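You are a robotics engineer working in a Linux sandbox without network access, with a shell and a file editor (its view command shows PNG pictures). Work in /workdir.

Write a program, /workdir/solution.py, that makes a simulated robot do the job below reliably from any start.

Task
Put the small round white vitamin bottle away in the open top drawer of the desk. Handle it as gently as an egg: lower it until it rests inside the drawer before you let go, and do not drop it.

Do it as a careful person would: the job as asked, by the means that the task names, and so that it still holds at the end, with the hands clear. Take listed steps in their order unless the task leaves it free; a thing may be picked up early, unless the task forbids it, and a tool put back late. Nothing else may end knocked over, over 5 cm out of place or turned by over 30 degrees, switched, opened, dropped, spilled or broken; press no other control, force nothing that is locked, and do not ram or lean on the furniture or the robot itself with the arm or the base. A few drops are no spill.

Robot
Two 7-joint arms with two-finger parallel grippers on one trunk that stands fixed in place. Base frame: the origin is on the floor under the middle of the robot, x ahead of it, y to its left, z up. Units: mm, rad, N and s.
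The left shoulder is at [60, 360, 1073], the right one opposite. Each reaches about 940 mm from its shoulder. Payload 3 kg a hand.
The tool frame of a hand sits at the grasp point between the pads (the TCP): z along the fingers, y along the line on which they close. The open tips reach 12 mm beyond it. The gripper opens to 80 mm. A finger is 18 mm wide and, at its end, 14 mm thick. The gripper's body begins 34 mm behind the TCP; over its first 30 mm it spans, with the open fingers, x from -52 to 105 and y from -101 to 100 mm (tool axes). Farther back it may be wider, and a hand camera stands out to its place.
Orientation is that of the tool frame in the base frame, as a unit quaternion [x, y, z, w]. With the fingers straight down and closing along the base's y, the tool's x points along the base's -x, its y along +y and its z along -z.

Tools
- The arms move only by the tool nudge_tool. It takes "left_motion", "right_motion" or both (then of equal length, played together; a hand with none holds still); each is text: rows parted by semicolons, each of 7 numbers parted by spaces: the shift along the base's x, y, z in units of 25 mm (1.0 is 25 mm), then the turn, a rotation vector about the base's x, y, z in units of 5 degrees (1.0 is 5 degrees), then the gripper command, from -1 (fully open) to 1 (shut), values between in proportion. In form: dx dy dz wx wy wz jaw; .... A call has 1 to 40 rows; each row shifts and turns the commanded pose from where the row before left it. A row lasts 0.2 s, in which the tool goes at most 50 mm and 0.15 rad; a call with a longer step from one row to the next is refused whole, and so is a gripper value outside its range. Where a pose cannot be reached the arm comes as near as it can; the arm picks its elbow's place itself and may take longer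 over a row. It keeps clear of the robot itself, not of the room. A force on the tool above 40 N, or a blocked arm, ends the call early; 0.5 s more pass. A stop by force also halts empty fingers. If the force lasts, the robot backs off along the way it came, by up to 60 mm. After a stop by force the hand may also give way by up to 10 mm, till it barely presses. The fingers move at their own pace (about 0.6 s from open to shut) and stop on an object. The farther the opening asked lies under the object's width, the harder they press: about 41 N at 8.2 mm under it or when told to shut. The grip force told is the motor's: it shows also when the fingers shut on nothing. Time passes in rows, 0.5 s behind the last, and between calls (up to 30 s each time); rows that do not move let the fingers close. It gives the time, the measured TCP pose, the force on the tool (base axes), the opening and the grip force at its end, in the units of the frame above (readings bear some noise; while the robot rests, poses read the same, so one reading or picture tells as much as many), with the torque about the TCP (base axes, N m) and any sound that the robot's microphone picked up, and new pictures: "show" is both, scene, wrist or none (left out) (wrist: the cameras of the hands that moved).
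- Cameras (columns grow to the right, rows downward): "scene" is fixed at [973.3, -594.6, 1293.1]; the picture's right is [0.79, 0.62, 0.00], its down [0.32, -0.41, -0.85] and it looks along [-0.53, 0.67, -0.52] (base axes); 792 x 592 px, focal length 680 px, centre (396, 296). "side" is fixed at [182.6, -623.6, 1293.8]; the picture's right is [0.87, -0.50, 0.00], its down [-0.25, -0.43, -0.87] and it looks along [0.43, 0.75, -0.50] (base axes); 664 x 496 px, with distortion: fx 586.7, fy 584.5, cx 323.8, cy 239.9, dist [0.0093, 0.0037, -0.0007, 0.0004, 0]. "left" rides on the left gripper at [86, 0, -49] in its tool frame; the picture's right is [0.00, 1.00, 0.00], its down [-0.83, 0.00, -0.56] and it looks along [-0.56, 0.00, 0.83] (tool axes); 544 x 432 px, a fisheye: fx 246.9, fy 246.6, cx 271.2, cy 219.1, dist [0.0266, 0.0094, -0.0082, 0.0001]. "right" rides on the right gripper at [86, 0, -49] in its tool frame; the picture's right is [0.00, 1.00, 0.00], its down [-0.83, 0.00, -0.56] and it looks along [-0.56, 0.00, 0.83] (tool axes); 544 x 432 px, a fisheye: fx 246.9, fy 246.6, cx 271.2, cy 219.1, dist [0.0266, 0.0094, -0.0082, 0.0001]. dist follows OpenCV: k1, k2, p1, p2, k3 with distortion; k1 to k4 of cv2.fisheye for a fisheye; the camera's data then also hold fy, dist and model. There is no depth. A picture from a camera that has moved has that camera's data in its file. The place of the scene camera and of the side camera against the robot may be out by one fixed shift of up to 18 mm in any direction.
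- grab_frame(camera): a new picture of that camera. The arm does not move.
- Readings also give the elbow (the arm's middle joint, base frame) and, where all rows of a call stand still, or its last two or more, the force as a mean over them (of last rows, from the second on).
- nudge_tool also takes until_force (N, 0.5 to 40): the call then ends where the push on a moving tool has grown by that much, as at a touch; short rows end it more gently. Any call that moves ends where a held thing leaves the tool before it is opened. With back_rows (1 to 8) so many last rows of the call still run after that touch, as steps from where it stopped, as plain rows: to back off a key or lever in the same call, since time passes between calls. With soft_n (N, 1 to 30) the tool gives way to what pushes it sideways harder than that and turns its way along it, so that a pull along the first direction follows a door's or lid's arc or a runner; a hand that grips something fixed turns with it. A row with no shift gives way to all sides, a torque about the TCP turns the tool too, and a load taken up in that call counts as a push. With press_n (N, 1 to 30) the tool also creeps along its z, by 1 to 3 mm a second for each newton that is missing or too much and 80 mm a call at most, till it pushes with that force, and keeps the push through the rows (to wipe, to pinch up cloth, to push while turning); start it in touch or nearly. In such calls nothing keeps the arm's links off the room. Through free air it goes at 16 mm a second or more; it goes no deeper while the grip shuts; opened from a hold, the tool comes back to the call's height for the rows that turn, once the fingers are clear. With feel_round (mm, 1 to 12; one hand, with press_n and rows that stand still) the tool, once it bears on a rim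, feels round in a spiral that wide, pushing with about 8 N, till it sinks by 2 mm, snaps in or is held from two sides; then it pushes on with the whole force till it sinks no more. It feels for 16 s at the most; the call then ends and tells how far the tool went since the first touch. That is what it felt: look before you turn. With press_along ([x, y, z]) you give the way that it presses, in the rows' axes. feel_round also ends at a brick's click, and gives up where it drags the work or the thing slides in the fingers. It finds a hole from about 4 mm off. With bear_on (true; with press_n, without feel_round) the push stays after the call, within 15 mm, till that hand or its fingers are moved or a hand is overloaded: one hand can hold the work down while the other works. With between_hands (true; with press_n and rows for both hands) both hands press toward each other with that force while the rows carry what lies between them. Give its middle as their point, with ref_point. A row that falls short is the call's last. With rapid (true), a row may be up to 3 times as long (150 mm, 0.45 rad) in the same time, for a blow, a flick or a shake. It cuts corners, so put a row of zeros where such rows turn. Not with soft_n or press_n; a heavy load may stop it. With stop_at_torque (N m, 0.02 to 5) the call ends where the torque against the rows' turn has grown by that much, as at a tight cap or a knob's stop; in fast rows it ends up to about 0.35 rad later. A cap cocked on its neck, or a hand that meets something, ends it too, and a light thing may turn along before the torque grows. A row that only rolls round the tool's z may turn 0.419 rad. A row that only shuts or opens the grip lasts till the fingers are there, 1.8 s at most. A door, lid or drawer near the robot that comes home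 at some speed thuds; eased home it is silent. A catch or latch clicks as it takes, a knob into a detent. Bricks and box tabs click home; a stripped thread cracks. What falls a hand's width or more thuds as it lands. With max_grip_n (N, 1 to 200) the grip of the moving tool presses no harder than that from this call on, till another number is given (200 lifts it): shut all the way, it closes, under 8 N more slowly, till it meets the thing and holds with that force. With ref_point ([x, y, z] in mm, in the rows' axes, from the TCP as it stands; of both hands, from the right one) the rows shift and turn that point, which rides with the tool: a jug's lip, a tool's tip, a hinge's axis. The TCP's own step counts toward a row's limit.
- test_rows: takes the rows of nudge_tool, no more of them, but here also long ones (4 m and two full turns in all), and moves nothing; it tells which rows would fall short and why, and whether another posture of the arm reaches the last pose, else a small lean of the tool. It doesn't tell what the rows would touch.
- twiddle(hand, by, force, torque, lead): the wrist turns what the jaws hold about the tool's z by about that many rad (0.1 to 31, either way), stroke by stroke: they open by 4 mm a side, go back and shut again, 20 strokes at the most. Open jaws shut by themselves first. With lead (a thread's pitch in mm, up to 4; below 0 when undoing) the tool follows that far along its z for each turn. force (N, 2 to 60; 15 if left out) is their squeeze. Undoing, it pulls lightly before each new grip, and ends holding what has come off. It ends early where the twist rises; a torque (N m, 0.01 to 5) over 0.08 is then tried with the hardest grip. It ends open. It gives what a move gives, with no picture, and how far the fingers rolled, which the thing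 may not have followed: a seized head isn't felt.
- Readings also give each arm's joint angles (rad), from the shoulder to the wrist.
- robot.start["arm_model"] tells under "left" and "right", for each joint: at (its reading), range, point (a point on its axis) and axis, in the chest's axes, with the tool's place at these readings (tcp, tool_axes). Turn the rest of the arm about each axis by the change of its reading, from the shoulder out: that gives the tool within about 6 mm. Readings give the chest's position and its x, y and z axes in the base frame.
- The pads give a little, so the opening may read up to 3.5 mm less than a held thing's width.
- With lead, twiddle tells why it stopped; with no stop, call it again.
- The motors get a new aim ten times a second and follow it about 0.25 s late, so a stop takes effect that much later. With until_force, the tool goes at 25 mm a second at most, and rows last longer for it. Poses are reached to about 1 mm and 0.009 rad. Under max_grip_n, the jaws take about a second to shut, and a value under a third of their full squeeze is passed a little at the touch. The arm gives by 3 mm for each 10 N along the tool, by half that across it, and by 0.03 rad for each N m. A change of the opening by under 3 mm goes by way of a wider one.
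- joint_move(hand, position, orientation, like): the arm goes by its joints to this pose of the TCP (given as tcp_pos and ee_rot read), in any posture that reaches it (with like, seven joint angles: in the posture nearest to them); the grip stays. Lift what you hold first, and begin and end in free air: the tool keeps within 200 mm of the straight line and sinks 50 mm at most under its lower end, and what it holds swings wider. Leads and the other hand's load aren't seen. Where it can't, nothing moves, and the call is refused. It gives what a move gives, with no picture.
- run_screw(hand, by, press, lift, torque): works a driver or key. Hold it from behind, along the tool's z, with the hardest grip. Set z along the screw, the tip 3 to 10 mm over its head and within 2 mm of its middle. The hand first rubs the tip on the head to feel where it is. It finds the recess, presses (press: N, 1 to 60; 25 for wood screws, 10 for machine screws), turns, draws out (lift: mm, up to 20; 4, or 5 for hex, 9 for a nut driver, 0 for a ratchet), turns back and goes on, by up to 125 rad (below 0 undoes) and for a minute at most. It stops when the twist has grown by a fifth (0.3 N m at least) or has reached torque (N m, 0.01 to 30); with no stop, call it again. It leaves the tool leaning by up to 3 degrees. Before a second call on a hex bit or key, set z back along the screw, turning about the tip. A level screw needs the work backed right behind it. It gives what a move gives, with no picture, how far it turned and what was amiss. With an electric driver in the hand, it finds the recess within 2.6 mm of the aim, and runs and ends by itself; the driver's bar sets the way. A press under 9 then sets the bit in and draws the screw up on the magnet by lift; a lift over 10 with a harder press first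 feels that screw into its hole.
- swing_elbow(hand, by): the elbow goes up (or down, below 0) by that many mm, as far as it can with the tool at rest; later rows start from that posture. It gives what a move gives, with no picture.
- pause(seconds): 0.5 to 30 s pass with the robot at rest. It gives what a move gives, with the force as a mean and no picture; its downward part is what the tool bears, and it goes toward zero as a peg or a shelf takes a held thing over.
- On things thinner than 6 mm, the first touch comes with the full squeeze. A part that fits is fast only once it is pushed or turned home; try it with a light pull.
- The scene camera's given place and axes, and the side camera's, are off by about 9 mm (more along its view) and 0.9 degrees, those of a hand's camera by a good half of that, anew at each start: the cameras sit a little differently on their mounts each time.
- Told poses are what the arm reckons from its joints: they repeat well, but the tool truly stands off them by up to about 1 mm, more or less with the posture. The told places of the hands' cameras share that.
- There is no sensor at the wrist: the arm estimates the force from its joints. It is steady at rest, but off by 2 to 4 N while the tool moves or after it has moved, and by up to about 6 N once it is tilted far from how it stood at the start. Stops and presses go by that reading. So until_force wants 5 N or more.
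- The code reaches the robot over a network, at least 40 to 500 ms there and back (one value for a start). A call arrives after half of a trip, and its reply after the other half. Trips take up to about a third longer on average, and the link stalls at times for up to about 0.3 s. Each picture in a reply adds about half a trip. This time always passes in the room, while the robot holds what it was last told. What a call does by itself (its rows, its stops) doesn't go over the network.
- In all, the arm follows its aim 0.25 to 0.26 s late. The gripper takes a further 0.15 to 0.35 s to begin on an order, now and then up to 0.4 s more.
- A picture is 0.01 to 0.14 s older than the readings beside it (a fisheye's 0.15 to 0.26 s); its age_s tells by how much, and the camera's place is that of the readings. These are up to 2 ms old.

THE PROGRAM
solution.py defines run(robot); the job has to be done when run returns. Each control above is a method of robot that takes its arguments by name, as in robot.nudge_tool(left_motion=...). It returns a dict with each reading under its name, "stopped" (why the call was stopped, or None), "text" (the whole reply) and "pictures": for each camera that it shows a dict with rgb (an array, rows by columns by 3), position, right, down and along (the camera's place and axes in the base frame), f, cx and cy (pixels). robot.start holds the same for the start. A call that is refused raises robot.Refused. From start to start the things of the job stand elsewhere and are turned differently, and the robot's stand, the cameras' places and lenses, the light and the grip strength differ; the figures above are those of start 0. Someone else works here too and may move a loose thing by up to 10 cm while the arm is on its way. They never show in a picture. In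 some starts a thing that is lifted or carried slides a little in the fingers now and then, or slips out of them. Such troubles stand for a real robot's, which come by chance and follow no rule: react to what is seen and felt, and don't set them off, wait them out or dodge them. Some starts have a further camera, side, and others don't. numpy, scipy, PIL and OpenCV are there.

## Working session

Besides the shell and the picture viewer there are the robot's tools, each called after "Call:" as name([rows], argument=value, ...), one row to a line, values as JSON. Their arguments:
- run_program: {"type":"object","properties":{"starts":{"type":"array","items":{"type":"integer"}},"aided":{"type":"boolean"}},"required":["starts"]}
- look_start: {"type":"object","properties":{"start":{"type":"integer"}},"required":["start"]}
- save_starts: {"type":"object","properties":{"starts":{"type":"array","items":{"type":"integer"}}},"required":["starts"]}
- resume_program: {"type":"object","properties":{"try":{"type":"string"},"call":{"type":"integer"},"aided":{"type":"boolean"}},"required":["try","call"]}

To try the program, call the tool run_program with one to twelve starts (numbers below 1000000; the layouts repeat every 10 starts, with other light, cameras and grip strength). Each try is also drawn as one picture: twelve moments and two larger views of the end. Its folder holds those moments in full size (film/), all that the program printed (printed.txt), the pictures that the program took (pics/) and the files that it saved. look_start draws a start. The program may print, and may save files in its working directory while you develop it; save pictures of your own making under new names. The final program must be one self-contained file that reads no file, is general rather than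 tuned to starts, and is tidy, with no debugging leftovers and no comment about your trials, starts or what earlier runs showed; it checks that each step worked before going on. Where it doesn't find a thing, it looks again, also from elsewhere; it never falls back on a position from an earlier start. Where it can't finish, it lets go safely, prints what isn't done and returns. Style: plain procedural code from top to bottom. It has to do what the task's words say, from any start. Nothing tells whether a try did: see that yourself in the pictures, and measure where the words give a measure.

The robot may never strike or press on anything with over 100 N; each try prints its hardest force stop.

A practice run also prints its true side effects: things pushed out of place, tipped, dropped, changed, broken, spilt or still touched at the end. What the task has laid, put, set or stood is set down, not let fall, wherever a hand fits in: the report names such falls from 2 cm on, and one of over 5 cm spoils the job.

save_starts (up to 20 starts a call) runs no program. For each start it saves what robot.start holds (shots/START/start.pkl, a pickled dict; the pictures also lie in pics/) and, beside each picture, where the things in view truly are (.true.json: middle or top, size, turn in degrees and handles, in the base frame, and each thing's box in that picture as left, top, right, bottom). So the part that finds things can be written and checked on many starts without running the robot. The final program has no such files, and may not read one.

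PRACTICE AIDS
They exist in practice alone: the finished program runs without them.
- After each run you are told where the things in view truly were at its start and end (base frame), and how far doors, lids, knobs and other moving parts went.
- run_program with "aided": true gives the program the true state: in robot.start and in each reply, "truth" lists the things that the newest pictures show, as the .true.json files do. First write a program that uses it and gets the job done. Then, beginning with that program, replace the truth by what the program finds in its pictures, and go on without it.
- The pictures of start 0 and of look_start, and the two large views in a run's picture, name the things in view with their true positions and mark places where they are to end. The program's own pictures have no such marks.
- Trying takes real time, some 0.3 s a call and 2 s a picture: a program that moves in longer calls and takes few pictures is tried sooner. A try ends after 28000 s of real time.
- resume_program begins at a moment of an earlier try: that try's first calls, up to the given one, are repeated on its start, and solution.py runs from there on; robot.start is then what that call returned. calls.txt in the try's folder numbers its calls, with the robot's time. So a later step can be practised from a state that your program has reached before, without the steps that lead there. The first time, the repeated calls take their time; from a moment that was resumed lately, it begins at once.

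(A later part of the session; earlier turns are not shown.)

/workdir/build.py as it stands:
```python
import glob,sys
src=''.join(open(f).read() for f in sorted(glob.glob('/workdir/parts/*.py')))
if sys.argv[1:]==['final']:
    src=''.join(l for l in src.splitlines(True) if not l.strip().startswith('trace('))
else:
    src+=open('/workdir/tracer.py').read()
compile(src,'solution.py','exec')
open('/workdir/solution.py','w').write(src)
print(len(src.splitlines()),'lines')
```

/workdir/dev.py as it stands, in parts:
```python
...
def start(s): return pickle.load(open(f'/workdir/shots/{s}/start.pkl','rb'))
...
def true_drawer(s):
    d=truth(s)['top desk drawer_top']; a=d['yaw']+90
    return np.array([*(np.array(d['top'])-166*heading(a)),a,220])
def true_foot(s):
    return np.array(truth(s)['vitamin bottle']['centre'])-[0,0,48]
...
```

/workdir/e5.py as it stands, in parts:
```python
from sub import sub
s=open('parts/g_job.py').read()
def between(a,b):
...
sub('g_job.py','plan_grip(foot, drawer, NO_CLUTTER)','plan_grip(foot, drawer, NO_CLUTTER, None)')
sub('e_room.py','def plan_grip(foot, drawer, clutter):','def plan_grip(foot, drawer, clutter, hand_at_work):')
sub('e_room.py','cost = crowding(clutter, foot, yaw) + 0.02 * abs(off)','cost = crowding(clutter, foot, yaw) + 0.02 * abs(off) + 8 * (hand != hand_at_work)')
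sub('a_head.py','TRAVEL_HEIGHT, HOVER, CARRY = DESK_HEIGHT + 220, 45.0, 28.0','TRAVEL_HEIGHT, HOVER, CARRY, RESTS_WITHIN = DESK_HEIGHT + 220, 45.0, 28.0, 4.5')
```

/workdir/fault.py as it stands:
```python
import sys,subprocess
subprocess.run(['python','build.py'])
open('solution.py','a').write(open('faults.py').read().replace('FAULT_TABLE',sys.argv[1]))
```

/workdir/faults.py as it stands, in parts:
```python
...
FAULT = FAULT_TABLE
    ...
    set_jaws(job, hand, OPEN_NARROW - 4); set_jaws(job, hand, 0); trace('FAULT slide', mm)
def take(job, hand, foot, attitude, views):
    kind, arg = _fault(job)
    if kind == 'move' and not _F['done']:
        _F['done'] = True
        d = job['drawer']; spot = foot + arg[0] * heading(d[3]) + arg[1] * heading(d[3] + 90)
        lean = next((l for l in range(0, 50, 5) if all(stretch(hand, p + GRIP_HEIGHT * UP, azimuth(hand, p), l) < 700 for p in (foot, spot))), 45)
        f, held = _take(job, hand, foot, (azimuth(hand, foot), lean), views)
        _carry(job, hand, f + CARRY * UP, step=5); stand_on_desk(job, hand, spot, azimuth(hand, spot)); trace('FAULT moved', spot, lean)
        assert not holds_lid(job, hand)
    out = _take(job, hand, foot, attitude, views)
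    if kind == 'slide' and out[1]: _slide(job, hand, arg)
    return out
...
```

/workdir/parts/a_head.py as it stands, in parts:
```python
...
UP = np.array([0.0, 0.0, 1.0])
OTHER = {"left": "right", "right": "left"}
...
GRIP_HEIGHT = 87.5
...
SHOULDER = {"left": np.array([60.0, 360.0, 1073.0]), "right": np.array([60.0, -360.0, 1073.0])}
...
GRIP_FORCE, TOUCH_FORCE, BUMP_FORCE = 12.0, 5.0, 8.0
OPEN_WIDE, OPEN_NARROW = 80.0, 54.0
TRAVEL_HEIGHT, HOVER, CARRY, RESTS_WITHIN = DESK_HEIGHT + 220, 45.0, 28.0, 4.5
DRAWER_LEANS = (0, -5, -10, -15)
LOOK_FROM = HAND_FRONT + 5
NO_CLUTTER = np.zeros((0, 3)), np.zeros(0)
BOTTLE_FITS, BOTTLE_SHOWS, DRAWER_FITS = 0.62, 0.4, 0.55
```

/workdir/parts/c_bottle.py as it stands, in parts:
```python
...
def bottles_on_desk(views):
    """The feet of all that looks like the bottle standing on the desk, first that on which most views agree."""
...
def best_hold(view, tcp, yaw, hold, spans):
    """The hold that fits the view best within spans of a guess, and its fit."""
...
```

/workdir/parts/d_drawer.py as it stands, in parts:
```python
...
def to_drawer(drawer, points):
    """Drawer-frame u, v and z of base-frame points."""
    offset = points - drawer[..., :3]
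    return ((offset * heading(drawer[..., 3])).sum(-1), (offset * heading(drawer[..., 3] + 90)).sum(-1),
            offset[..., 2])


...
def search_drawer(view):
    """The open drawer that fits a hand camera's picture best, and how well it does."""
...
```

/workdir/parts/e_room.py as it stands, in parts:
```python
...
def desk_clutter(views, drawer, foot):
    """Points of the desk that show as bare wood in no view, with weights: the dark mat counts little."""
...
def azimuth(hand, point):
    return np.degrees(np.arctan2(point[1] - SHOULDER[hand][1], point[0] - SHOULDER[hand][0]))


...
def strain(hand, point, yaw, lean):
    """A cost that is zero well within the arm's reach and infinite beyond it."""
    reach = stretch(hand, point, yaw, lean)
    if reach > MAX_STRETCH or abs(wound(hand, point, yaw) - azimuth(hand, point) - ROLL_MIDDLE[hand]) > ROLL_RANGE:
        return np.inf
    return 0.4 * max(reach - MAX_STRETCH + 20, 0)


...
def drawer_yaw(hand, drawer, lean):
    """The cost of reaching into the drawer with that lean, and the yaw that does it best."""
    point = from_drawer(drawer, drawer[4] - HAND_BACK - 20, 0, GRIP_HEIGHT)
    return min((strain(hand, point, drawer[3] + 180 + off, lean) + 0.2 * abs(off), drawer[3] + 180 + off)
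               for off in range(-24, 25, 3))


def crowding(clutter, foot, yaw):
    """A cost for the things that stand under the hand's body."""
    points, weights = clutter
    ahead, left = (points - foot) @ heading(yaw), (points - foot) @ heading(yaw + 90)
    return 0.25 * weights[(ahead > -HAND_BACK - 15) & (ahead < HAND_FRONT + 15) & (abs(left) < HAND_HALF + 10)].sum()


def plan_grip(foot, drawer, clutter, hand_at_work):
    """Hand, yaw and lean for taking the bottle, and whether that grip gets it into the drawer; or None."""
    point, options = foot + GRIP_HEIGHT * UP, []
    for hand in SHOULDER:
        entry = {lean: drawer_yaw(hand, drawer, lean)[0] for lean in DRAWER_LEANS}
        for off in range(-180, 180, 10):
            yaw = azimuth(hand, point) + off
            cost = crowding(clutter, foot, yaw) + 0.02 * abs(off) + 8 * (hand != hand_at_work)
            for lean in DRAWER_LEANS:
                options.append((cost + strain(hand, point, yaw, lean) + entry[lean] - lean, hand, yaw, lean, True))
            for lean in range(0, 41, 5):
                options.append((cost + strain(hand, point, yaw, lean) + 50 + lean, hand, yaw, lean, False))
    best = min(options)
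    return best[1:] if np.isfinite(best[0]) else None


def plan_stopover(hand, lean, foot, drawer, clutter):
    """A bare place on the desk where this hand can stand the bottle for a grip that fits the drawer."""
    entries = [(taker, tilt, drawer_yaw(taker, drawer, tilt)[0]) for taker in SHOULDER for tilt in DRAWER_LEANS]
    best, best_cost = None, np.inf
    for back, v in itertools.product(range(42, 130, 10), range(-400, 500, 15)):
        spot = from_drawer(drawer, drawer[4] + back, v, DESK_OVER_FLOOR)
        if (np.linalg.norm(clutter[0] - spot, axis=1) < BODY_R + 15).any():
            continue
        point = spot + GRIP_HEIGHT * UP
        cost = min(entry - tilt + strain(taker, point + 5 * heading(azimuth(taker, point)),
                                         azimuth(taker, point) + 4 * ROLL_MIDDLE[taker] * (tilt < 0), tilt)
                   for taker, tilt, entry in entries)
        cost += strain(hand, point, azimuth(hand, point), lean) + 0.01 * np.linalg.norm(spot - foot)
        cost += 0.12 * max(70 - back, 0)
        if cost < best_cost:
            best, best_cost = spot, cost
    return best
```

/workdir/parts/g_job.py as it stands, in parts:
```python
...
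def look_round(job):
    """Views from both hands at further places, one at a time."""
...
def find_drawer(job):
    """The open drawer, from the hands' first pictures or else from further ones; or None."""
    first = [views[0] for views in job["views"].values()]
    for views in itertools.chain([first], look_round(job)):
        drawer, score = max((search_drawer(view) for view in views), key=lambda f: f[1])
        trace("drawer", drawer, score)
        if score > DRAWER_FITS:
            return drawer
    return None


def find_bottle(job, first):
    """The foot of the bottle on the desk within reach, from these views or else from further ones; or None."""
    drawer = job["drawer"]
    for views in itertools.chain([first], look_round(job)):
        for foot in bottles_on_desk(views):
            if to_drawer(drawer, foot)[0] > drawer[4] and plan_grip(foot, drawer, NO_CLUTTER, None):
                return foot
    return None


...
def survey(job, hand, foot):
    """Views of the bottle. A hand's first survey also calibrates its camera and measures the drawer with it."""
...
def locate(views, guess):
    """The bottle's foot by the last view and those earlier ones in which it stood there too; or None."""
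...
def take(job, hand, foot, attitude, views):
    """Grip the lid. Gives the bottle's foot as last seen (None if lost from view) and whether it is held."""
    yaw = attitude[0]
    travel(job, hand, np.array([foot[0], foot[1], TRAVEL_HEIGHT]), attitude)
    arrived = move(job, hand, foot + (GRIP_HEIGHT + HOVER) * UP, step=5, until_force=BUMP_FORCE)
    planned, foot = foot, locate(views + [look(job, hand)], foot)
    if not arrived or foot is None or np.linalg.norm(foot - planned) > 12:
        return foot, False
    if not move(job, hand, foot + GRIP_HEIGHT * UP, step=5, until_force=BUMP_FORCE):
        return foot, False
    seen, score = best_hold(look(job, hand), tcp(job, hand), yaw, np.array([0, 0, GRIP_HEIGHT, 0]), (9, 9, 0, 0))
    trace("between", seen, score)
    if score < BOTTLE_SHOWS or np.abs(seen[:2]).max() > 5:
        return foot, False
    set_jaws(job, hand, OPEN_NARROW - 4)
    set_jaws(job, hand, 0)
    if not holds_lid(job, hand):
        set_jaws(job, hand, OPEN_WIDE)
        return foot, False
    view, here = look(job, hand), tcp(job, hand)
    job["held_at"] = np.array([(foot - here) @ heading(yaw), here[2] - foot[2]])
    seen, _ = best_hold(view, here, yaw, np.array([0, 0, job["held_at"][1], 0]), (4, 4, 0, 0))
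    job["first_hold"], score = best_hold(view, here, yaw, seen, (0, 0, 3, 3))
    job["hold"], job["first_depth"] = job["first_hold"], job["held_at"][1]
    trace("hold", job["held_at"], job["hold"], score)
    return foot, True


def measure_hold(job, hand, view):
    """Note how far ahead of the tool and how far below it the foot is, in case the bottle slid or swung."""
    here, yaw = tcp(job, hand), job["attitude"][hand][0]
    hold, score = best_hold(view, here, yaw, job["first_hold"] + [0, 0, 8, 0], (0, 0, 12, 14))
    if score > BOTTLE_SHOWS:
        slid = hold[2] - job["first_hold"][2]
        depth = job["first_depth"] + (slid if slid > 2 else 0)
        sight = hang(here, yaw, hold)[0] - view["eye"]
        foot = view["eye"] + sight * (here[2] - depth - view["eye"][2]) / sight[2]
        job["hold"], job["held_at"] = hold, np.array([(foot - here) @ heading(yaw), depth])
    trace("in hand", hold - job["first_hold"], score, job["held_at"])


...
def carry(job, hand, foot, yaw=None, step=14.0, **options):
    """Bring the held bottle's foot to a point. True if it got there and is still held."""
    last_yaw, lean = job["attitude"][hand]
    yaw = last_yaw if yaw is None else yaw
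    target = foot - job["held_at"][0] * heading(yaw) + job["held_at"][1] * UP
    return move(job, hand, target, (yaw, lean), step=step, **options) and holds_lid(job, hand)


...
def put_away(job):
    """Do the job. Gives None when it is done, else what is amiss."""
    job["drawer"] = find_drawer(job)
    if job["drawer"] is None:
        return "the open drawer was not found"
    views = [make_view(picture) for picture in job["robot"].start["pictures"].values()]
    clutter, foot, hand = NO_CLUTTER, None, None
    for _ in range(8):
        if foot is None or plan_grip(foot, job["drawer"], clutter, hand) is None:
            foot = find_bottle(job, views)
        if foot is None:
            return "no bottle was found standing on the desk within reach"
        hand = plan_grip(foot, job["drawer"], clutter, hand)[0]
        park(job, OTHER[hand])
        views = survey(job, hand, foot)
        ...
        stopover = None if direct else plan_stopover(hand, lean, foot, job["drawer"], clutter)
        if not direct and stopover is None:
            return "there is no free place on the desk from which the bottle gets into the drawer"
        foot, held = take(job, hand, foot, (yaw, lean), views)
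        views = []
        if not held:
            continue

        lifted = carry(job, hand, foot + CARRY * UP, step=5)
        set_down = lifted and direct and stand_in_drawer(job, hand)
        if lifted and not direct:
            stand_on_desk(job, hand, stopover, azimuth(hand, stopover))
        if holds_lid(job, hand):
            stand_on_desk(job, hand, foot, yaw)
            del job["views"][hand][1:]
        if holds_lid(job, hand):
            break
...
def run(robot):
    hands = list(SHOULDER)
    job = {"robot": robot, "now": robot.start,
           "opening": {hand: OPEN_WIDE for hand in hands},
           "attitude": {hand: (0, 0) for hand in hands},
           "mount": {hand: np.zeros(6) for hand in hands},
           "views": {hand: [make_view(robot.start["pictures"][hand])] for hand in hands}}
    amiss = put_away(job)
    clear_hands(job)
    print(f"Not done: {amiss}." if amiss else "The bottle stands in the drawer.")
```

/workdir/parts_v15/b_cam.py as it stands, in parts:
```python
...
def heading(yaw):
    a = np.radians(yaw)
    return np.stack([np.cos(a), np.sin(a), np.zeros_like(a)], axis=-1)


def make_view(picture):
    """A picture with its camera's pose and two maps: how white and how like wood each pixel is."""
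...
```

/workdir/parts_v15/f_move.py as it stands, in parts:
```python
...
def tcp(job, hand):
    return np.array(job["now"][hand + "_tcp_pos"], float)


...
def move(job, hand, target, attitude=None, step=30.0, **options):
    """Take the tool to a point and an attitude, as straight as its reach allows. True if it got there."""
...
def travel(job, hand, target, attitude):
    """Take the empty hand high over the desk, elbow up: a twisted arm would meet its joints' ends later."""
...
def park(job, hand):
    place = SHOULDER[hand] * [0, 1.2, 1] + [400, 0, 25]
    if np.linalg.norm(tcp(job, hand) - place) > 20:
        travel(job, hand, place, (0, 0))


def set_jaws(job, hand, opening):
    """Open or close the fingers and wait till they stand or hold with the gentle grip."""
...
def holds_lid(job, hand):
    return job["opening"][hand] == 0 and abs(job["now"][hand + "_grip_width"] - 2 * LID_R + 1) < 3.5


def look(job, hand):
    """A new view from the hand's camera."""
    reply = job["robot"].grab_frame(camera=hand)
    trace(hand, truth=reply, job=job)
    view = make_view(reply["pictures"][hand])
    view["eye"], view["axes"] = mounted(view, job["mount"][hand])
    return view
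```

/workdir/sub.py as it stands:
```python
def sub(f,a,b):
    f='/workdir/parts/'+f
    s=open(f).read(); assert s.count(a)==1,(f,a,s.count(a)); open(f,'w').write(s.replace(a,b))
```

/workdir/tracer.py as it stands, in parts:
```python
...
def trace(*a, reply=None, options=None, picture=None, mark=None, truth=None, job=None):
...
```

View /workdir/v/a.png

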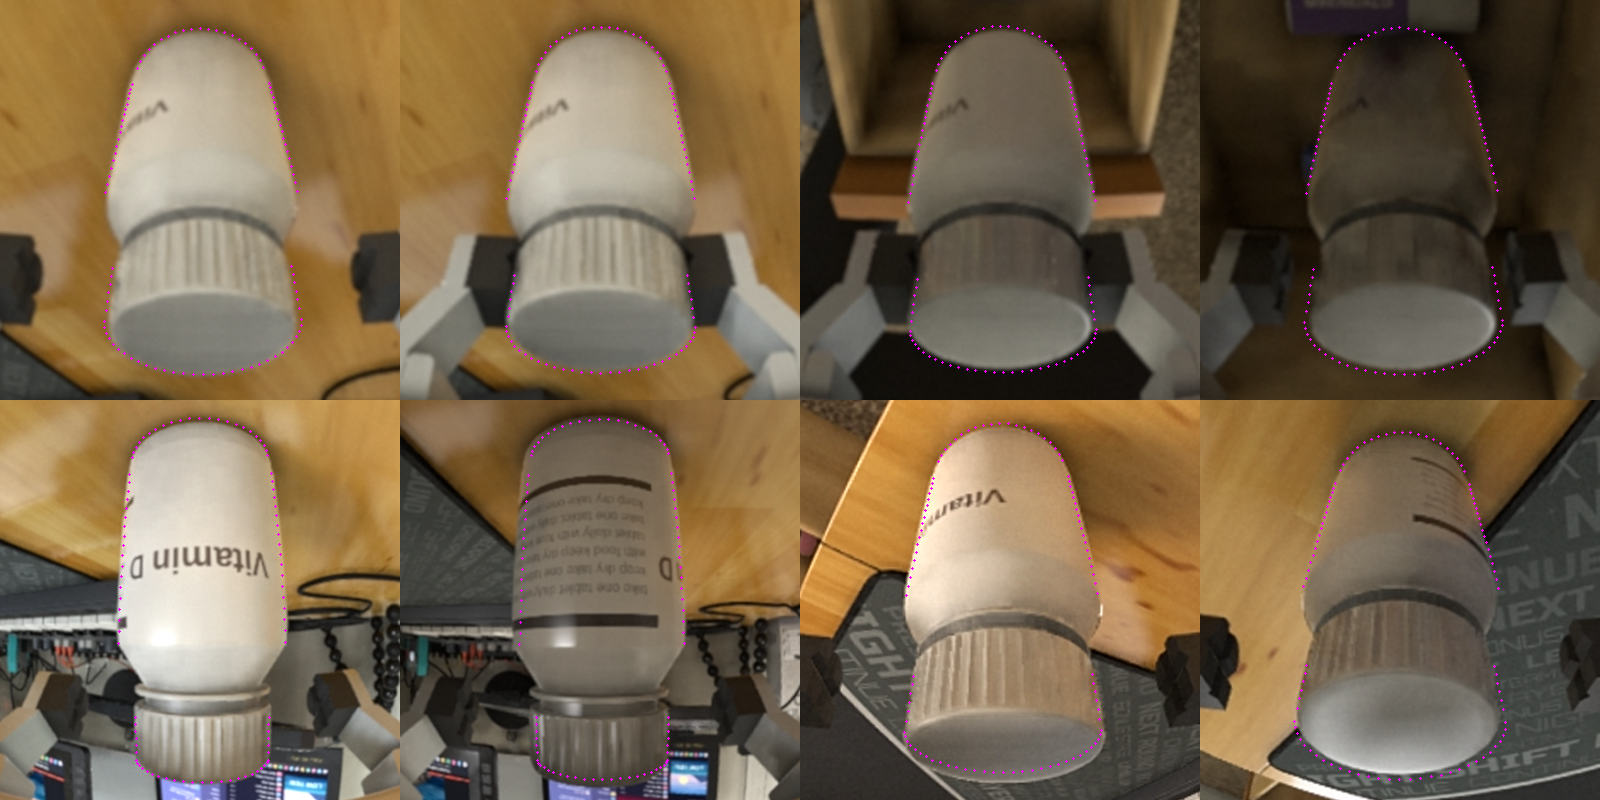

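```bash
cd /workdir && cat > e6.py <<'E'
from sub import sub
sub('g_job.py','(0, 0, 12, 14))','(0, 3, 12, 14))')
sub('g_job.py','np.array([0, 0, GRIP_HEIGHT, 0]), (9, 9, 0, 0))','np.array([0, 0, GRIP_HEIGHT, 0]), (9, 9, 3, 0))')
s=open('parts/e_room.py').read()
sub('e_room.py',s[s.index('def plan_grip'):s.index('    best = min(options)')],
'''def plan_grip(job, foot):
    """Hand, yaw and lean for taking the bottle, and whether that grip gets it into the drawer; or None."""
    point, options = foot + GRIP_HEIGHT * UP, []
    for hand in SHOULDER:
        entry = {lean: drawer_yaw(hand, job["drawer"], lean)[0] for lean in DRAWER_LEANS}
        for off in range(-180, 180, 10):
            yaw = azimuth(hand, point) + off
            cost = crowding(job["clutter"], foot, yaw) + 0.02 * abs(off) + 8 * (hand != job["hand"])
            cost += 50 * sum(np.cos(np.radians(yaw - failed)) > 0.8 for failed in job["failed_yaws"])
            for lean in DRAWER_LEANS:
                options.append((cost + strain(hand, point, yaw, lean) + entry[lean] - lean, hand, yaw, lean, True))
            for lean in range(0, 41, 5):
                options.append((cost + strain(hand, point, yaw, lean) + 50 + lean, hand, yaw, lean, False))
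''')
sub('e_room.py','''def plan_stopover(hand, lean, foot, drawer, clutter):
    """A bare place on the desk where this hand can stand the bottle for a grip that fits the drawer."""
''','''def plan_stopover(job, hand, lean, foot):
    """A bare place on the desk where this hand can stand the bottle for a grip that fits the drawer; or None."""
    drawer, clutter = job["drawer"], job["clutter"]
''')
sub('g_job.py','''    drawer = job["drawer"]
    for views in itertools.chain([first], look_round(job)):
        for foot in bottles_on_desk(views):
            if to_drawer(drawer, foot)[0] > drawer[4] and plan_grip(foot, drawer, NO_CLUTTER, None):
''','''    for views in itertools.chain([first], look_round(job)):
        for foot in bottles_on_desk(views):
            if to_drawer(job["drawer"], foot)[0] > job["drawer"][4] and plan_grip(job, foot):
''')
sub('a_head.py','NO_CLUTTER = np.zeros((0, 3)), np.zeros(0)\n','')
s=open('parts/g_job.py').read()
sub('g_job.py',s[s.index('    clutter, foot, hand = NO_CLUTTER'):s.index('        lifted = carry')],
'''    foot = None
    for _ in range(8):
        if foot is None or plan_grip(job, foot) is None:
            foot = find_bottle(job, views)
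        if foot is None:
            return "no bottle was found standing on the desk within reach"
        hand = job["hand"] = plan_grip(job, foot)[0]
        park(job, OTHER[hand])
        views = survey(job, hand, foot)
        foot = locate(views, foot)
        if foot is None:
            views = views[-1:]
            continue
        job["clutter"] = desk_clutter(job["views"][hand] + views[-1:], job["drawer"], foot)
        plan = plan_grip(job, foot)
        trace("plan", foot, plan)
        if plan is None or plan[0] != hand:
            continue
        _, yaw, lean, direct = plan
        stopover = None if direct else plan_stopover(job, hand, lean, foot)
        if not direct and stopover is None:
            return "there is no free place on the desk from which the bottle gets into the drawer"
        foot, views = take(job, hand, foot, (yaw, lean), views), []
        if not holds_lid(job, hand):
            continue

''')
s=open('parts/g_job.py').read()
sub('g_job.py',s[s.index('def take'):s.index('def measure_hold')],
'''def close_on_lid(job, hand, foot):
    """Go down round the lid, see that it is between the fingers and close them. True if they hold it."""
    if not move(job, hand, foot + GRIP_HEIGHT * UP, step=5, until_force=BUMP_FORCE):
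        return False
    yaw = job["attitude"][hand][0]
    seen, score = best_hold(look(job, hand), tcp(job, hand), yaw, np.array([0, 0, GRIP_HEIGHT, 0]), (9, 9, 3, 0))
    trace("between", seen, score)
    if score < BOTTLE_SHOWS or np.abs(seen[:2]).max() > 6:
        return False
    set_jaws(job, hand, OPEN_NARROW - 4)
    set_jaws(job, hand, 0)
    if not holds_lid(job, hand):
        set_jaws(job, hand, OPEN_WIDE)
    return holds_lid(job, hand)


def take(job, hand, foot, attitude, views):
    """Grip the lid, if the bottle is still there, and note the hold. Gives its foot as last seen, or None."""
    yaw = attitude[0]
    travel(job, hand, np.array([foot[0], foot[1], TRAVEL_HEIGHT]), attitude)
    arrived = move(job, hand, foot + (GRIP_HEIGHT + HOVER) * UP, step=5, until_force=BUMP_FORCE)
    planned, foot = foot, locate(views + [look(job, hand)], foot)
    if foot is not None and np.linalg.norm(foot - planned) > 12:
        return foot
    if foot is None or not arrived or not close_on_lid(job, hand, foot):
        job["failed_yaws"].append(yaw)
        return foot
    view, here = look(job, hand), tcp(job, hand)
    job["held_at"] = np.array([(foot - here) @ heading(yaw), here[2] - foot[2]])
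    seen, _ = best_hold(view, here, yaw, np.array([0, 0, job["held_at"][1], 0]), (4, 4, 0, 0))
    job["first_hold"], _ = best_hold(view, here, yaw, seen, (0, 0, 3, 3))
    job["hold"], job["first_depth"], job["failed_yaws"] = job["first_hold"], job["held_at"][1], []
    trace("hold", job["held_at"], job["hold"], _)
    return foot


''')
sub('g_job.py','''    job = {"robot": robot, "now": robot.start,
''','''    job = {"robot": robot, "now": robot.start, "hand": None, "failed_yaws": [],
           "clutter": (np.zeros((0, 3)), np.zeros(0)),
''')
s=open('faults.py').read()
s=s.replace('f, held = _take','f = _take').replace("and out[1]","and holds_lid(job, hand)")
open('faults.py','w').write(s)
E
python e6.py && python fault.py "('slip',4)"
```

```text
903 lines
```

Call:
run_program(starts=[142,143,147,148], aided=true)

```text
start 142: the program ran to its end; ended at 118 s after 53 calls; force stops 0; side effects: none; picture: runs/021_start142/film.png
truly, at the start (base frame, mm): vitamin bottle middle [660.0, 171.0, 788.0], turned 55.0 degrees; top desk drawer top [711.0, -117.0, 567.0], turned -45.0 degrees; lid middle [660.0, 171.0, 830.0], turned 55.0 degrees; spare keycap middle [649.0, 403.0, 745.0], turned -10.0 degrees; ballpoint pen middle [600.0, 410.0, 746.0], turned 14.0 degrees; drinking straw middle [594.0, 508.0, 844.0], turned -47.0 degrees; plastic cup middle [612.0, 503.0, 820.0], turned -45.0 degrees; felt marker middle [584.0, 434.0, 746.0], turned -66.0 degrees; marker cap middle [633.0, 456.0, 747.0], turned -66.0 degrees; top desk drawer middle [691.0, -138.0, 609.0], slid to 280.0 (shut 0.0, open 290.0)
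truly, at the end (base frame, mm): vitamin bottle middle [655.0, -173.0, 615.0], turned -30.0 degrees; top desk drawer top [711.0, -117.0, 567.0], turned -45.0 degrees; lid middle [655.0, -173.0, 657.0], turned -30.0 degrees; drinking straw middle [594.0, 508.0, 844.0], turned -47.0 degrees; top desk drawer middle [691.0, -138.0, 609.0], slid to 280.0 (shut 0.0, open 290.0); plastic cup middle [612.0, 503.0, 820.0], turned -45.0 degrees; earbud case lid middle [508.0, 499.0, 751.0], turned to -0.0 degrees (shut 0.0, open 105.0); empty earbud case middle [508.0, 499.0, 744.0], turned -15.0 degrees; short pen middle [540.0, 476.0, 743.0], turned 73.0 degrees; eraser middle [687.0, -150.0, 573.0], turned -46.0 degrees; usb stick middle [630.0, -199.0, 571.0], turned -50.0 degrees; felt marker middle [584.0, 434.0, 746.0], turned -66.0 degrees; highlighter middle [736.0, -93.0, 576.0], turned -42.0 degrees; memory stick middle [557.0, 549.0, 745.0], turned 155.0 degrees; ballpoint pen middle [600.0, 410.0, 746.0], turned 14.0 degrees; taped cardboard box middle [419.0, 733.0, 817.0], turned -45.0 degrees
truly, parts that move: top desk drawer slides from 0 (shut) to 290 (open) mm: 280 at the start, 280 to 280 on the way, 280 at the end; earbud case lid turns from 0 (shut) to 105 (open) degrees: -0 at the start, -0 to -0 on the way, -0 at the end; low c synth key slides from 0 (shut) to 6 (open) mm: -0 at the start, -0 to -0 on the way, -0 at the end; low d synth key slides from 0 (shut) to 6 (open) mm: -0 at the start, -0 to -0 on the way, -0 at the end; low e synth key slides from 0 (shut) to 6 (open) mm: -0 at the start, -0 to -0 on the way, -0 at the end; low f synth key slides from 0 (shut) to 6 (open) mm: -0 at the start, -0 to -0 on the way, -0 at the end; low c sharp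 synth key slides from 0 (shut) to 6 (open) mm: -0 at the start, -0 to -0 on the way, -0 at the end; low g synth key slides from 0 (shut) to 6 (open) mm: -0 at the start, -0 to -0 on the way, -0 at the end
The bottle stands in the drawer.

start 143: the program ran to its end; ended at 101 s after 60 calls; force stops 0; side effects: none; picture: runs/021_start143/film.png
truly, at the start (base frame, mm): vitamin bottle middle [825.0, 52.0, 788.0], turned 6.0 degrees; top desk drawer top [520.0, -236.0, 567.0], turned -90.0 degrees; lid middle [825.0, 52.0, 830.0], turned 6.0 degrees; desk mat middle [820.0, -550.0, 741.0], turned -90.0 degrees; drinking straw middle [879.0, 288.0, 844.0], turned -92.0 degrees
truly, at the end (base frame, mm): vitamin bottle middle [733.0, -23.0, 765.0], turned 148.0 degrees; top desk drawer top [520.0, -236.0, 567.0], turned -90.0 degrees
truly, parts that move: top desk drawer slides from 0 (shut) to 290 (open) mm: 280 at the start, 280 to 280 on the way, 280 at the end; low c synth key slides from 0 (shut) to 6 (open) mm: -0 at the start, -0 to -0 on the way, -0 at the end; low d synth key slides from 0 (shut) to 6 (open) mm: -0 at the start, -0 to -0 on the way, -0 at the end; laptop control key slides from 0 (shut) to 1 (open) mm: -0 at the start, -0 to -0 on the way, -0 at the end; laptop function key slides from 0 (shut) to 1 (open) mm: -0 at the start, -0 to -0 on the way, -0 at the end; low c sharp synth key slides from 0 (shut) to 6 (open) mm: -0 at the start, -0 to -0 on the way, -0 at the end; low e synth key slides from 0 (shut) to 6 (open) mm: -0 at the start, -0 to -0 on the way, -0 at the end; low d sharp synth key slides from 0 (shut) to 6 (open) mm: -0 at the start, -0 to -0 on the way, -0 at the end
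Not done: no bottle was found standing on the desk within reach.

start 147: the program ran to its end; ended at 116 s after 52 calls; force stops 0; side effects: none; picture: runs/021_start147/film.png
truly, at the start (base frame, mm): vitamin bottle middle [541.0, 275.0, 788.0], turned -112.0 degrees; top desk drawer top [676.0, -82.0, 567.0], turned -45.0 degrees; lid middle [541.0, 275.0, 830.0], turned -112.0 degrees; drinking straw middle [559.0, 543.0, 844.0], turned -47.0 degrees; spare keycap middle [614.0, 438.0, 745.0], turned -10.0 degrees; ballpoint pen middle [564.0, 446.0, 746.0], turned 14.0 degrees; plastic cup middle [576.0, 538.0, 820.0], turned -45.0 degrees; felt marker middle [548.0, 470.0, 746.0], turned -66.0 degrees; marker cap middle [598.0, 492.0, 747.0], turned -66.0 degrees; short pen middle [504.0, 511.0, 743.0], turned 73.0 degrees
truly, at the end (base frame, mm): vitamin bottle middle [625.0, -143.0, 615.0], turned 127.0 degrees; top desk drawer top [676.0, -82.0, 567.0], turned -45.0 degrees; lid middle [625.0, -143.0, 657.0], turned 127.0 degrees; top desk drawer middle [656.0, -102.0, 609.0], slid to 280.0 (shut 0.0, open 290.0); eraser middle [652.0, -114.0, 573.0], turned -46.0 degrees; usb stick middle [595.0, -163.0, 571.0], turned -50.0 degrees; highlighter middle [701.0, -57.0, 576.0], turned -42.0 degrees; usb stick middle [758.0, -8.0, 571.0], turned -38.0 degrees
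truly, parts that move: top desk drawer slides from 0 (shut) to 290 (open) mm: 280 at the start, 280 to 280 on the way, 280 at the end; earbud case lid turns from 0 (shut) to 105 (open) degrees: -0 at the start, -0 to -0 on the way, -0 at the end; low c synth key slides from 0 (shut) to 6 (open) mm: -0 at the start, -0 to -0 on the way, -0 at the end; low d synth key slides from 0 (shut) to 6 (open) mm: -0 at the start, -0 to -0 on the way, -0 at the end; low e synth key slides from 0 (shut) to 6 (open) mm: -0 at the start, -0 to -0 on the way, -0 at the end; low f synth key slides from 0 (shut) to 6 (open) mm: -0 at the start, -0 to -0 on the way, -0 at the end; low g synth key slides from 0 (shut) to 6 (open) mm: -0 at the start, -0 to -0 on the way, -0 at the end; low c sharp synth key slides from 0 (shut) to 6 (open) mm: -0 at the start, -0 to -0 on the way, -0 at the end
The bottle stands in the drawer.

start 148: the program ran to its end; ended at 96 s after 60 calls; force stops 0; side effects: none; picture: runs/021_start148/film.png
truly, at the start (base frame, mm): vitamin bottle middle [571.0, 342.0, 788.0], turned 105.0 degrees; top desk drawer top [782.0, -46.0, 567.0], turned -45.0 degrees; lid middle [571.0, 342.0, 830.0], turned 105.0 degrees; drinking straw middle [665.0, 579.0, 844.0], turned -47.0 degrees; plastic cup middle [682.0, 574.0, 820.0], turned -45.0 degrees; ballpoint pen middle [670.0, 481.0, 746.0], turned 14.0 degrees; felt marker middle [654.0, 505.0, 746.0], turned -66.0 degrees; spare keycap middle [720.0, 474.0, 745.0], turned -10.0 degrees; short pen middle [610.0, 547.0, 743.0], turned 73.0 degrees; earbud case lid middle [579.0, 569.0, 751.0], turned to -0.0 degrees (shut 0.0, open 105.0); marker cap middle [704.0, 527.0,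 747.0], turned -66.0 degrees; empty earbud case middle [579.0, 569.0, 744.0], turned -15.0 degrees; top desk drawer middle [762.0, -67.0, 609.0], slid to 280.0 (shut 0.0, open 290.0)
truly, at the end (base frame, mm): vitamin bottle middle [639.0, 228.0, 765.0], turned 19.0 degrees; top desk drawer top [782.0, -46.0, 567.0], turned -45.0 degrees; drinking straw middle [665.0, 579.0, 844.0], turned -47.0 degrees; plastic cup middle [682.0, 574.0, 820.0], turned -45.0 degrees; earbud case lid middle [579.0, 569.0, 751.0], turned to -0.0 degrees (shut 0.0, open 105.0); felt marker middle [654.0, 505.0, 746.0], turned -66.0 degrees; empty earbud case middle [579.0, 569.0, 744.0], turned -15.0 degrees; short pen middle [610.0, 547.0, 743.0], turned 73.0 degrees; ballpoint pen middle [670.0, 481.0, 746.0], turned 14.0 degrees; spare keycap middle [720.0, 474.0, 745.0], turned -10.0 degrees; marker cap middle [704.0, 527.0, 747.0], turned -66.0 degrees; memory stick middle [627.0, 620.0, 745.0], turned 155.0 degrees; lid middle [653.0, 188.0, 765.0], turned 19.0 degrees
truly, parts that move: earbud case lid turns from 0 (shut) to 105 (open) degrees: -0 at the start, -0 to -0 on the way, -0 at the end; top desk drawer slides from 0 (shut) to 290 (open) mm: 280 at the start, 280 to 280 on the way, 280 at the end; low c synth key slides from 0 (shut) to 6 (open) mm: -0 at the start, -0 to -0 on the way, -0 at the end; low d synth key slides from 0 (shut) to 6 (open) mm: -0 at the start, -0 to -0 on the way, -0 at the end; low e synth key slides from 0 (shut) to 6 (open) mm: -0 at the start, -0 to -0 on the way, -0 at the end
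Not done: no bottle was found standing on the desk within reach.
```

```bash
cd /workdir && python rep.py 021 | cut -c1-820
```

```text
021_start142 lv739.81 P:r,-128,-10,T btw0.71 grip FAULT slip again P:r,-63,0,T btw0.78 grip off[0.35, -2.77, -0.5, 0.47] room24.7 u87.0 v-0 T0.1 pads [0.82 0.17 0.18] fin0.96 | j3 0.7 j7 -3.4
021_start143 lv743.38 P:l,-201,-15,T btw0.94 grip FAULT slip again | j3 0.8 j7 -3.0
021_start147 lv740.19 P:l,-10,0,T btw0.93 grip FAULT slip again P:l,-15,0,T btw0.82 grip room24.9 u86.5 v-7 T0.4 pads [0.84 0.31 0.15] fin0.93 | j3 1.0 j7 -1.7
021_start148 lv742.06 P:l,-1,0,F btw0.95 grip FAULT slip again | j3 1.0 j7 -0.8
```

Call:
save_starts(starts=[2001,2003,2011,2013,2021,2023,2031,2033,2041,2043,2008,2018,2009,2019,2029,2006,2002,2005,2004,2007])

```text
shots/2001: start.pkl, pics/000_scene.true.json, pics/000_right.true.json, pics/000_left.true.json, pics/000_side.true.json
shots/2003: start.pkl, pics/000_scene.true.json, pics/000_right.true.json, pics/000_left.true.json, pics/000_side.true.json
shots/2011: start.pkl, pics/000_scene.true.json, pics/000_right.true.json, pics/000_left.true.json, pics/000_side.true.json
shots/2013: start.pkl, pics/000_scene.true.json, pics/000_right.true.json, pics/000_left.true.json, pics/000_side.true.json
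shots/2021: start.pkl, pics/000_scene.true.json, pics/000_right.true.json, pics/000_left.true.json, pics/000_side.true.json
shots/2023: start.pkl, pics/000_scene.true.json, pics/000_right.true.json, pics/000_left.true.json, pics/000_side.true.json
shots/2031: start.pkl, pics/000_scene.true.json, pics/000_right.true.json, pics/000_left.true.json, pics/000_side.true.json
shots/2033: start.pkl, pics/000_scene.true.json, pics/000_right.true.json, pics/000_left.true.json, pics/000_side.true.json
shots/2041: start.pkl, pics/000_scene.true.json, pics/000_right.true.json, pics/000_left.true.json, pics/000_side.true.json
shots/2043: start.pkl, pics/000_scene.true.json, pics/000_right.true.json, pics/000_left.true.json, pics/000_side.true.json
shots/2008: start.pkl, pics/000_scene.true.json, pics/000_right.true.json, pics/000_left.true.json, pics/000_side.true.json
shots/2018: start.pkl, pics/000_scene.true.json, pics/000_right.true.json, pics/000_left.true.json, pics/000_side.true.json
shots/2009: start.pkl, pics/000_scene.true.json, pics/000_right.true.json, pics/000_left.true.json, pics/000_side.true.json
shots/2019: start.pkl, pics/000_scene.true.json, pics/000_right.true.json, pics/000_left.true.json, pics/000_side.true.json
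shots/2029: start.pkl, pics/000_scene.true.json, pics/000_right.true.json, pics/000_left.true.json, pics/000_side.true.json
shots/2006: start.pkl, pics/000_scene.true.json, pics/000_right.true.json, pics/000_left.true.json, pics/000_side.true.json
shots/2002: start.pkl, pics/000_scene.true.json, pics/000_right.true.json, pics/000_left.true.json, pics/000_side.true.json
shots/2005: start.pkl, pics/000_scene.true.json, pics/000_right.true.json, pics/000_left.true.json, pics/000_side.true.json
shots/2004: start.pkl, pics/000_scene.true.json, pics/000_right.true.json, pics/000_left.true.json, pics/000_side.true.json
shots/2007: start.pkl, pics/000_scene.true.json, pics/000_right.true.json, pics/000_left.true.json, pics/000_side.true.json
```

Call:
save_starts(starts=[3001,3003,3011,3013,3021,3023,3031,3033,3041,3043,3008,3018,3009,3019,3029,3006,3002,3000,3004,3007])

```text
shots/3001: start.pkl, pics/000_scene.true.json, pics/000_right.true.json, pics/000_left.true.json, pics/000_side.true.json
shots/3003: start.pkl, pics/000_scene.true.json, pics/000_right.true.json, pics/000_left.true.json, pics/000_side.true.json
shots/3011: start.pkl, pics/000_scene.true.json, pics/000_right.true.json, pics/000_left.true.json, pics/000_side.true.json
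shots/3013: start.pkl, pics/000_scene.true.json, pics/000_right.true.json, pics/000_left.true.json, pics/000_side.true.json
shots/3021: start.pkl, pics/000_scene.true.json, pics/000_right.true.json, pics/000_left.true.json, pics/000_side.true.json
shots/3023: start.pkl, pics/000_scene.true.json, pics/000_right.true.json, pics/000_left.true.json, pics/000_side.true.json
shots/3031: start.pkl, pics/000_scene.true.json, pics/000_right.true.json, pics/000_left.true.json, pics/000_side.true.json
shots/3033: start.pkl, pics/000_scene.true.json, pics/000_right.true.json, pics/000_left.true.json, pics/000_side.true.json
shots/3041: start.pkl, pics/000_scene.true.json, pics/000_right.true.json, pics/000_left.true.json, pics/000_side.true.json
shots/3043: start.pkl, pics/000_scene.true.json, pics/000_right.true.json, pics/000_left.true.json, pics/000_side.true.json
shots/3008: start.pkl, pics/000_scene.true.json, pics/000_right.true.json, pics/000_left.true.json, pics/000_side.true.json
shots/3018: start.pkl, pics/000_scene.true.json, pics/000_right.true.json, pics/000_left.true.json, pics/000_side.true.json
shots/3009: start.pkl, pics/000_scene.true.json, pics/000_right.true.json, pics/000_left.true.json, pics/000_side.true.json
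shots/3019: start.pkl, pics/000_scene.true.json, pics/000_right.true.json, pics/000_left.true.json, pics/000_side.true.json
shots/3029: start.pkl, pics/000_scene.true.json, pics/000_right.true.json, pics/000_left.true.json, pics/000_side.true.json
shots/3006: start.pkl, pics/000_scene.true.json, pics/000_right.true.json, pics/000_left.true.json, pics/000_side.true.json
shots/3002: start.pkl, pics/000_scene.true.json, pics/000_right.true.json, pics/000_left.true.json, pics/000_side.true.json
shots/3000: start.pkl, pics/000_scene.true.json, pics/000_right.true.json, pics/000_left.true.json, pics/000_side.true.json
shots/3004: start.pkl, pics/000_scene.true.json, pics/000_right.true.json, pics/000_left.true.json, pics/000_side.true.json
shots/3007: start.pkl, pics/000_scene.true.json, pics/000_right.true.json, pics/000_left.true.json, pics/000_side.true.json
```

```bash
cd /workdir && cat > t24.py <<'E'
from dev import *
import os
from multiprocessing import Pool
def one(s):
    P=start(s)['pictures']; D=true_drawer(s); t=time.process_time()
    R=[search_drawer(make_view(P[h])) for h in ('left','right')]
    d,sc=max(R,key=lambda f:f[1]); u,v,_=to_drawer(D,d[:3])
    B=bottles_on_desk([make_view(p) for p in P.values()])
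    job=dict(drawer=d,clutter=(np.zeros((0,3)),np.zeros(0)),hand=None,failed_yaws=[])
    B=[f for f in B if to_drawer(d,f)[0]>d[4] and plan_grip(job,f)]
    return '%d: u%.0f e%.0f v%.0f y%.1f s%.2f b%s'%(s,u,u+d[4]-220,v,d[3]-D[3],sc,[round(np.linalg.norm(f-true_foot(s))) for f in B[:4]])
S=sorted(int(x) for x in os.listdir('shots') if x.isdigit() and int(x)>=int(sys.argv[1]))
with Pool(4) as p: print(' | '.join(p.map(one,S)))
E
nproc; time python t24.py 2000
```

```text
2
2001: u4 e8 v6 y-0.6 s0.77 b[4, 15, 22, 22] | 2002: u-3 e-4 v-3 y0.7 s0.92 b[6, 6, 8, 18] | 2003: u-6 e-4 v-4 y0.4 s0.83 b[11, 7, 5, 5] | 2004: u-1 e-4 v-2 y-0.1 s0.91 b[36, 4, 31] | 2005: u-2 e-4 v-3 y0.3 s0.83 b[2, 6, 6, 10] | 2006: u4 e1 v-1 y-0.4 s0.87 b[5, 16, 6, 6] | 2007: u-0 e1 v4 y-0.1 s0.92 b[2, 42, 42, 18] | 2008: u-8 e-9 v-0 y-0.1 s0.82 b[9, 16, 4, 32] | 2009: u1 e6 v0 y-0.2 s0.83 b[17, 17, 7, 17] | 2011: u-0 e-3 v-2 y0.6 s0.81 b[20, 21, 41, 47] | 2013: u25 e-0 v7 y-0.2 s0.60 b[24, 15, 11, 19] | 2018: u-0 e-2 v3 y0.0 s0.79 b[2, 2, 2, 6] | 2019: u4 e3 v-7 y-0.2 s0.85 b[6, 23, 8, 8] | 2021: u-0 e1 v5 y-0.3 s0.75 b[14, 8, 8, 14] | 2023: u-7 e0 v2 y0.1 s0.88 b[2, 7, 11, 22] | 2029: u-4 e-7 v5 y-0.2 s0.82 b[6, 9, 16, 16] | 2031: u4 e3 v3 y-0.7 s0.80 b[11, 7, 7, 9] | 2033: u1 e-1 v-9 y0.6 s0.73 b[8, 8, 23, 13] | 2041: u-11 e-13 v-5 y-0.0 s0.72 b[6, 5, 31] | 2043: u1 e-3 v-7 y0.5 s0.75 b[2, 13, 13, 15] | 3000: u1 e1 v3 y-0.4 s0.93 b[28, 8, 14, 14] | 3001: u-5 e-4 v-5 y0.2 s0.75 b[19, 11, 5, 20] | 3002: u-1 e-5 v3 y0.1 s0.81 b[17, 17, 3, 14] | 3003: u10 e6 v-11 y0.2 s0.87 b[23, 6, 12, 12] | 3004: u1 e1 v-7 y0.1 s0.88 b[0, 23, 20, 20] | 3006: u0 e1 v-0 y0.2 s0.84 b[9, 3, 5, 5] | 3007: u3 e4 v-8 y0.3 s0.82 b[2, 17, 17, 5] | 3008: u-7 e-7 v-1 y0.1 s0.86 b[4, 13, 28] | 3009: u-4 e-1 v1 y-0.1 s0.87 b[9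, 9, 10, 10] | 3011: u-6 e-7 v-6 y0.1 s0.71 b[7, 12, 44] | 3013: u-1 e4 v5 y-0.8 s0.80 b[12, 15, 12, 12] | 3018: u-10 e-14 v3 y-0.7 s0.72 b[16, 16, 11, 11] | 3019: u4 e9 v0 y-0.2 s0.85 b[17, 17, 26, 24] | 3021: u2 e1 v5 y0.2 s0.78 b[13, 19, 7, 11] | 3023: u-6 e-6 v-4 y0.2 s0.89 b[7, 4, 6] | 3029: u-9 e-6 v3 y-0.4 s0.83 b[7, 7, 9, 10] | 3031: u-2 e-1 v-1 y0.2 s0.79 b[8, 13, 11, 5] | 3033: u-12 e-5 v2 y0.5 s0.84 b[9, 22, 15, 15] | 3041: u-4 e-2 v2 y-0.2 s0.80 b[12, 9, 17, 17] | 3043: u7 e2 v-1 y-0.1 s0.73 b[25, 9, 3, 6]
real	0m46.897s
user	1m20.619s
sys	0m5.108s
```

```bash
cd /workdir && cat >> faults.py <<'E'
_run, _free_spot, _lower = run, free_spot, lower
def run(robot):
    if FAULT[0] == 'blind':
        for p in robot.start['pictures'].values(): p['rgb'] = np.full_like(p['rgb'], 60)
    _run(robot)
def lower(job, hand, spot):
    ok = _lower(job, hand, spot)
    return ok and FAULT[0] != 'nolower'
E
python fault.py "('blind',0)"
```

```text
903 lines
```

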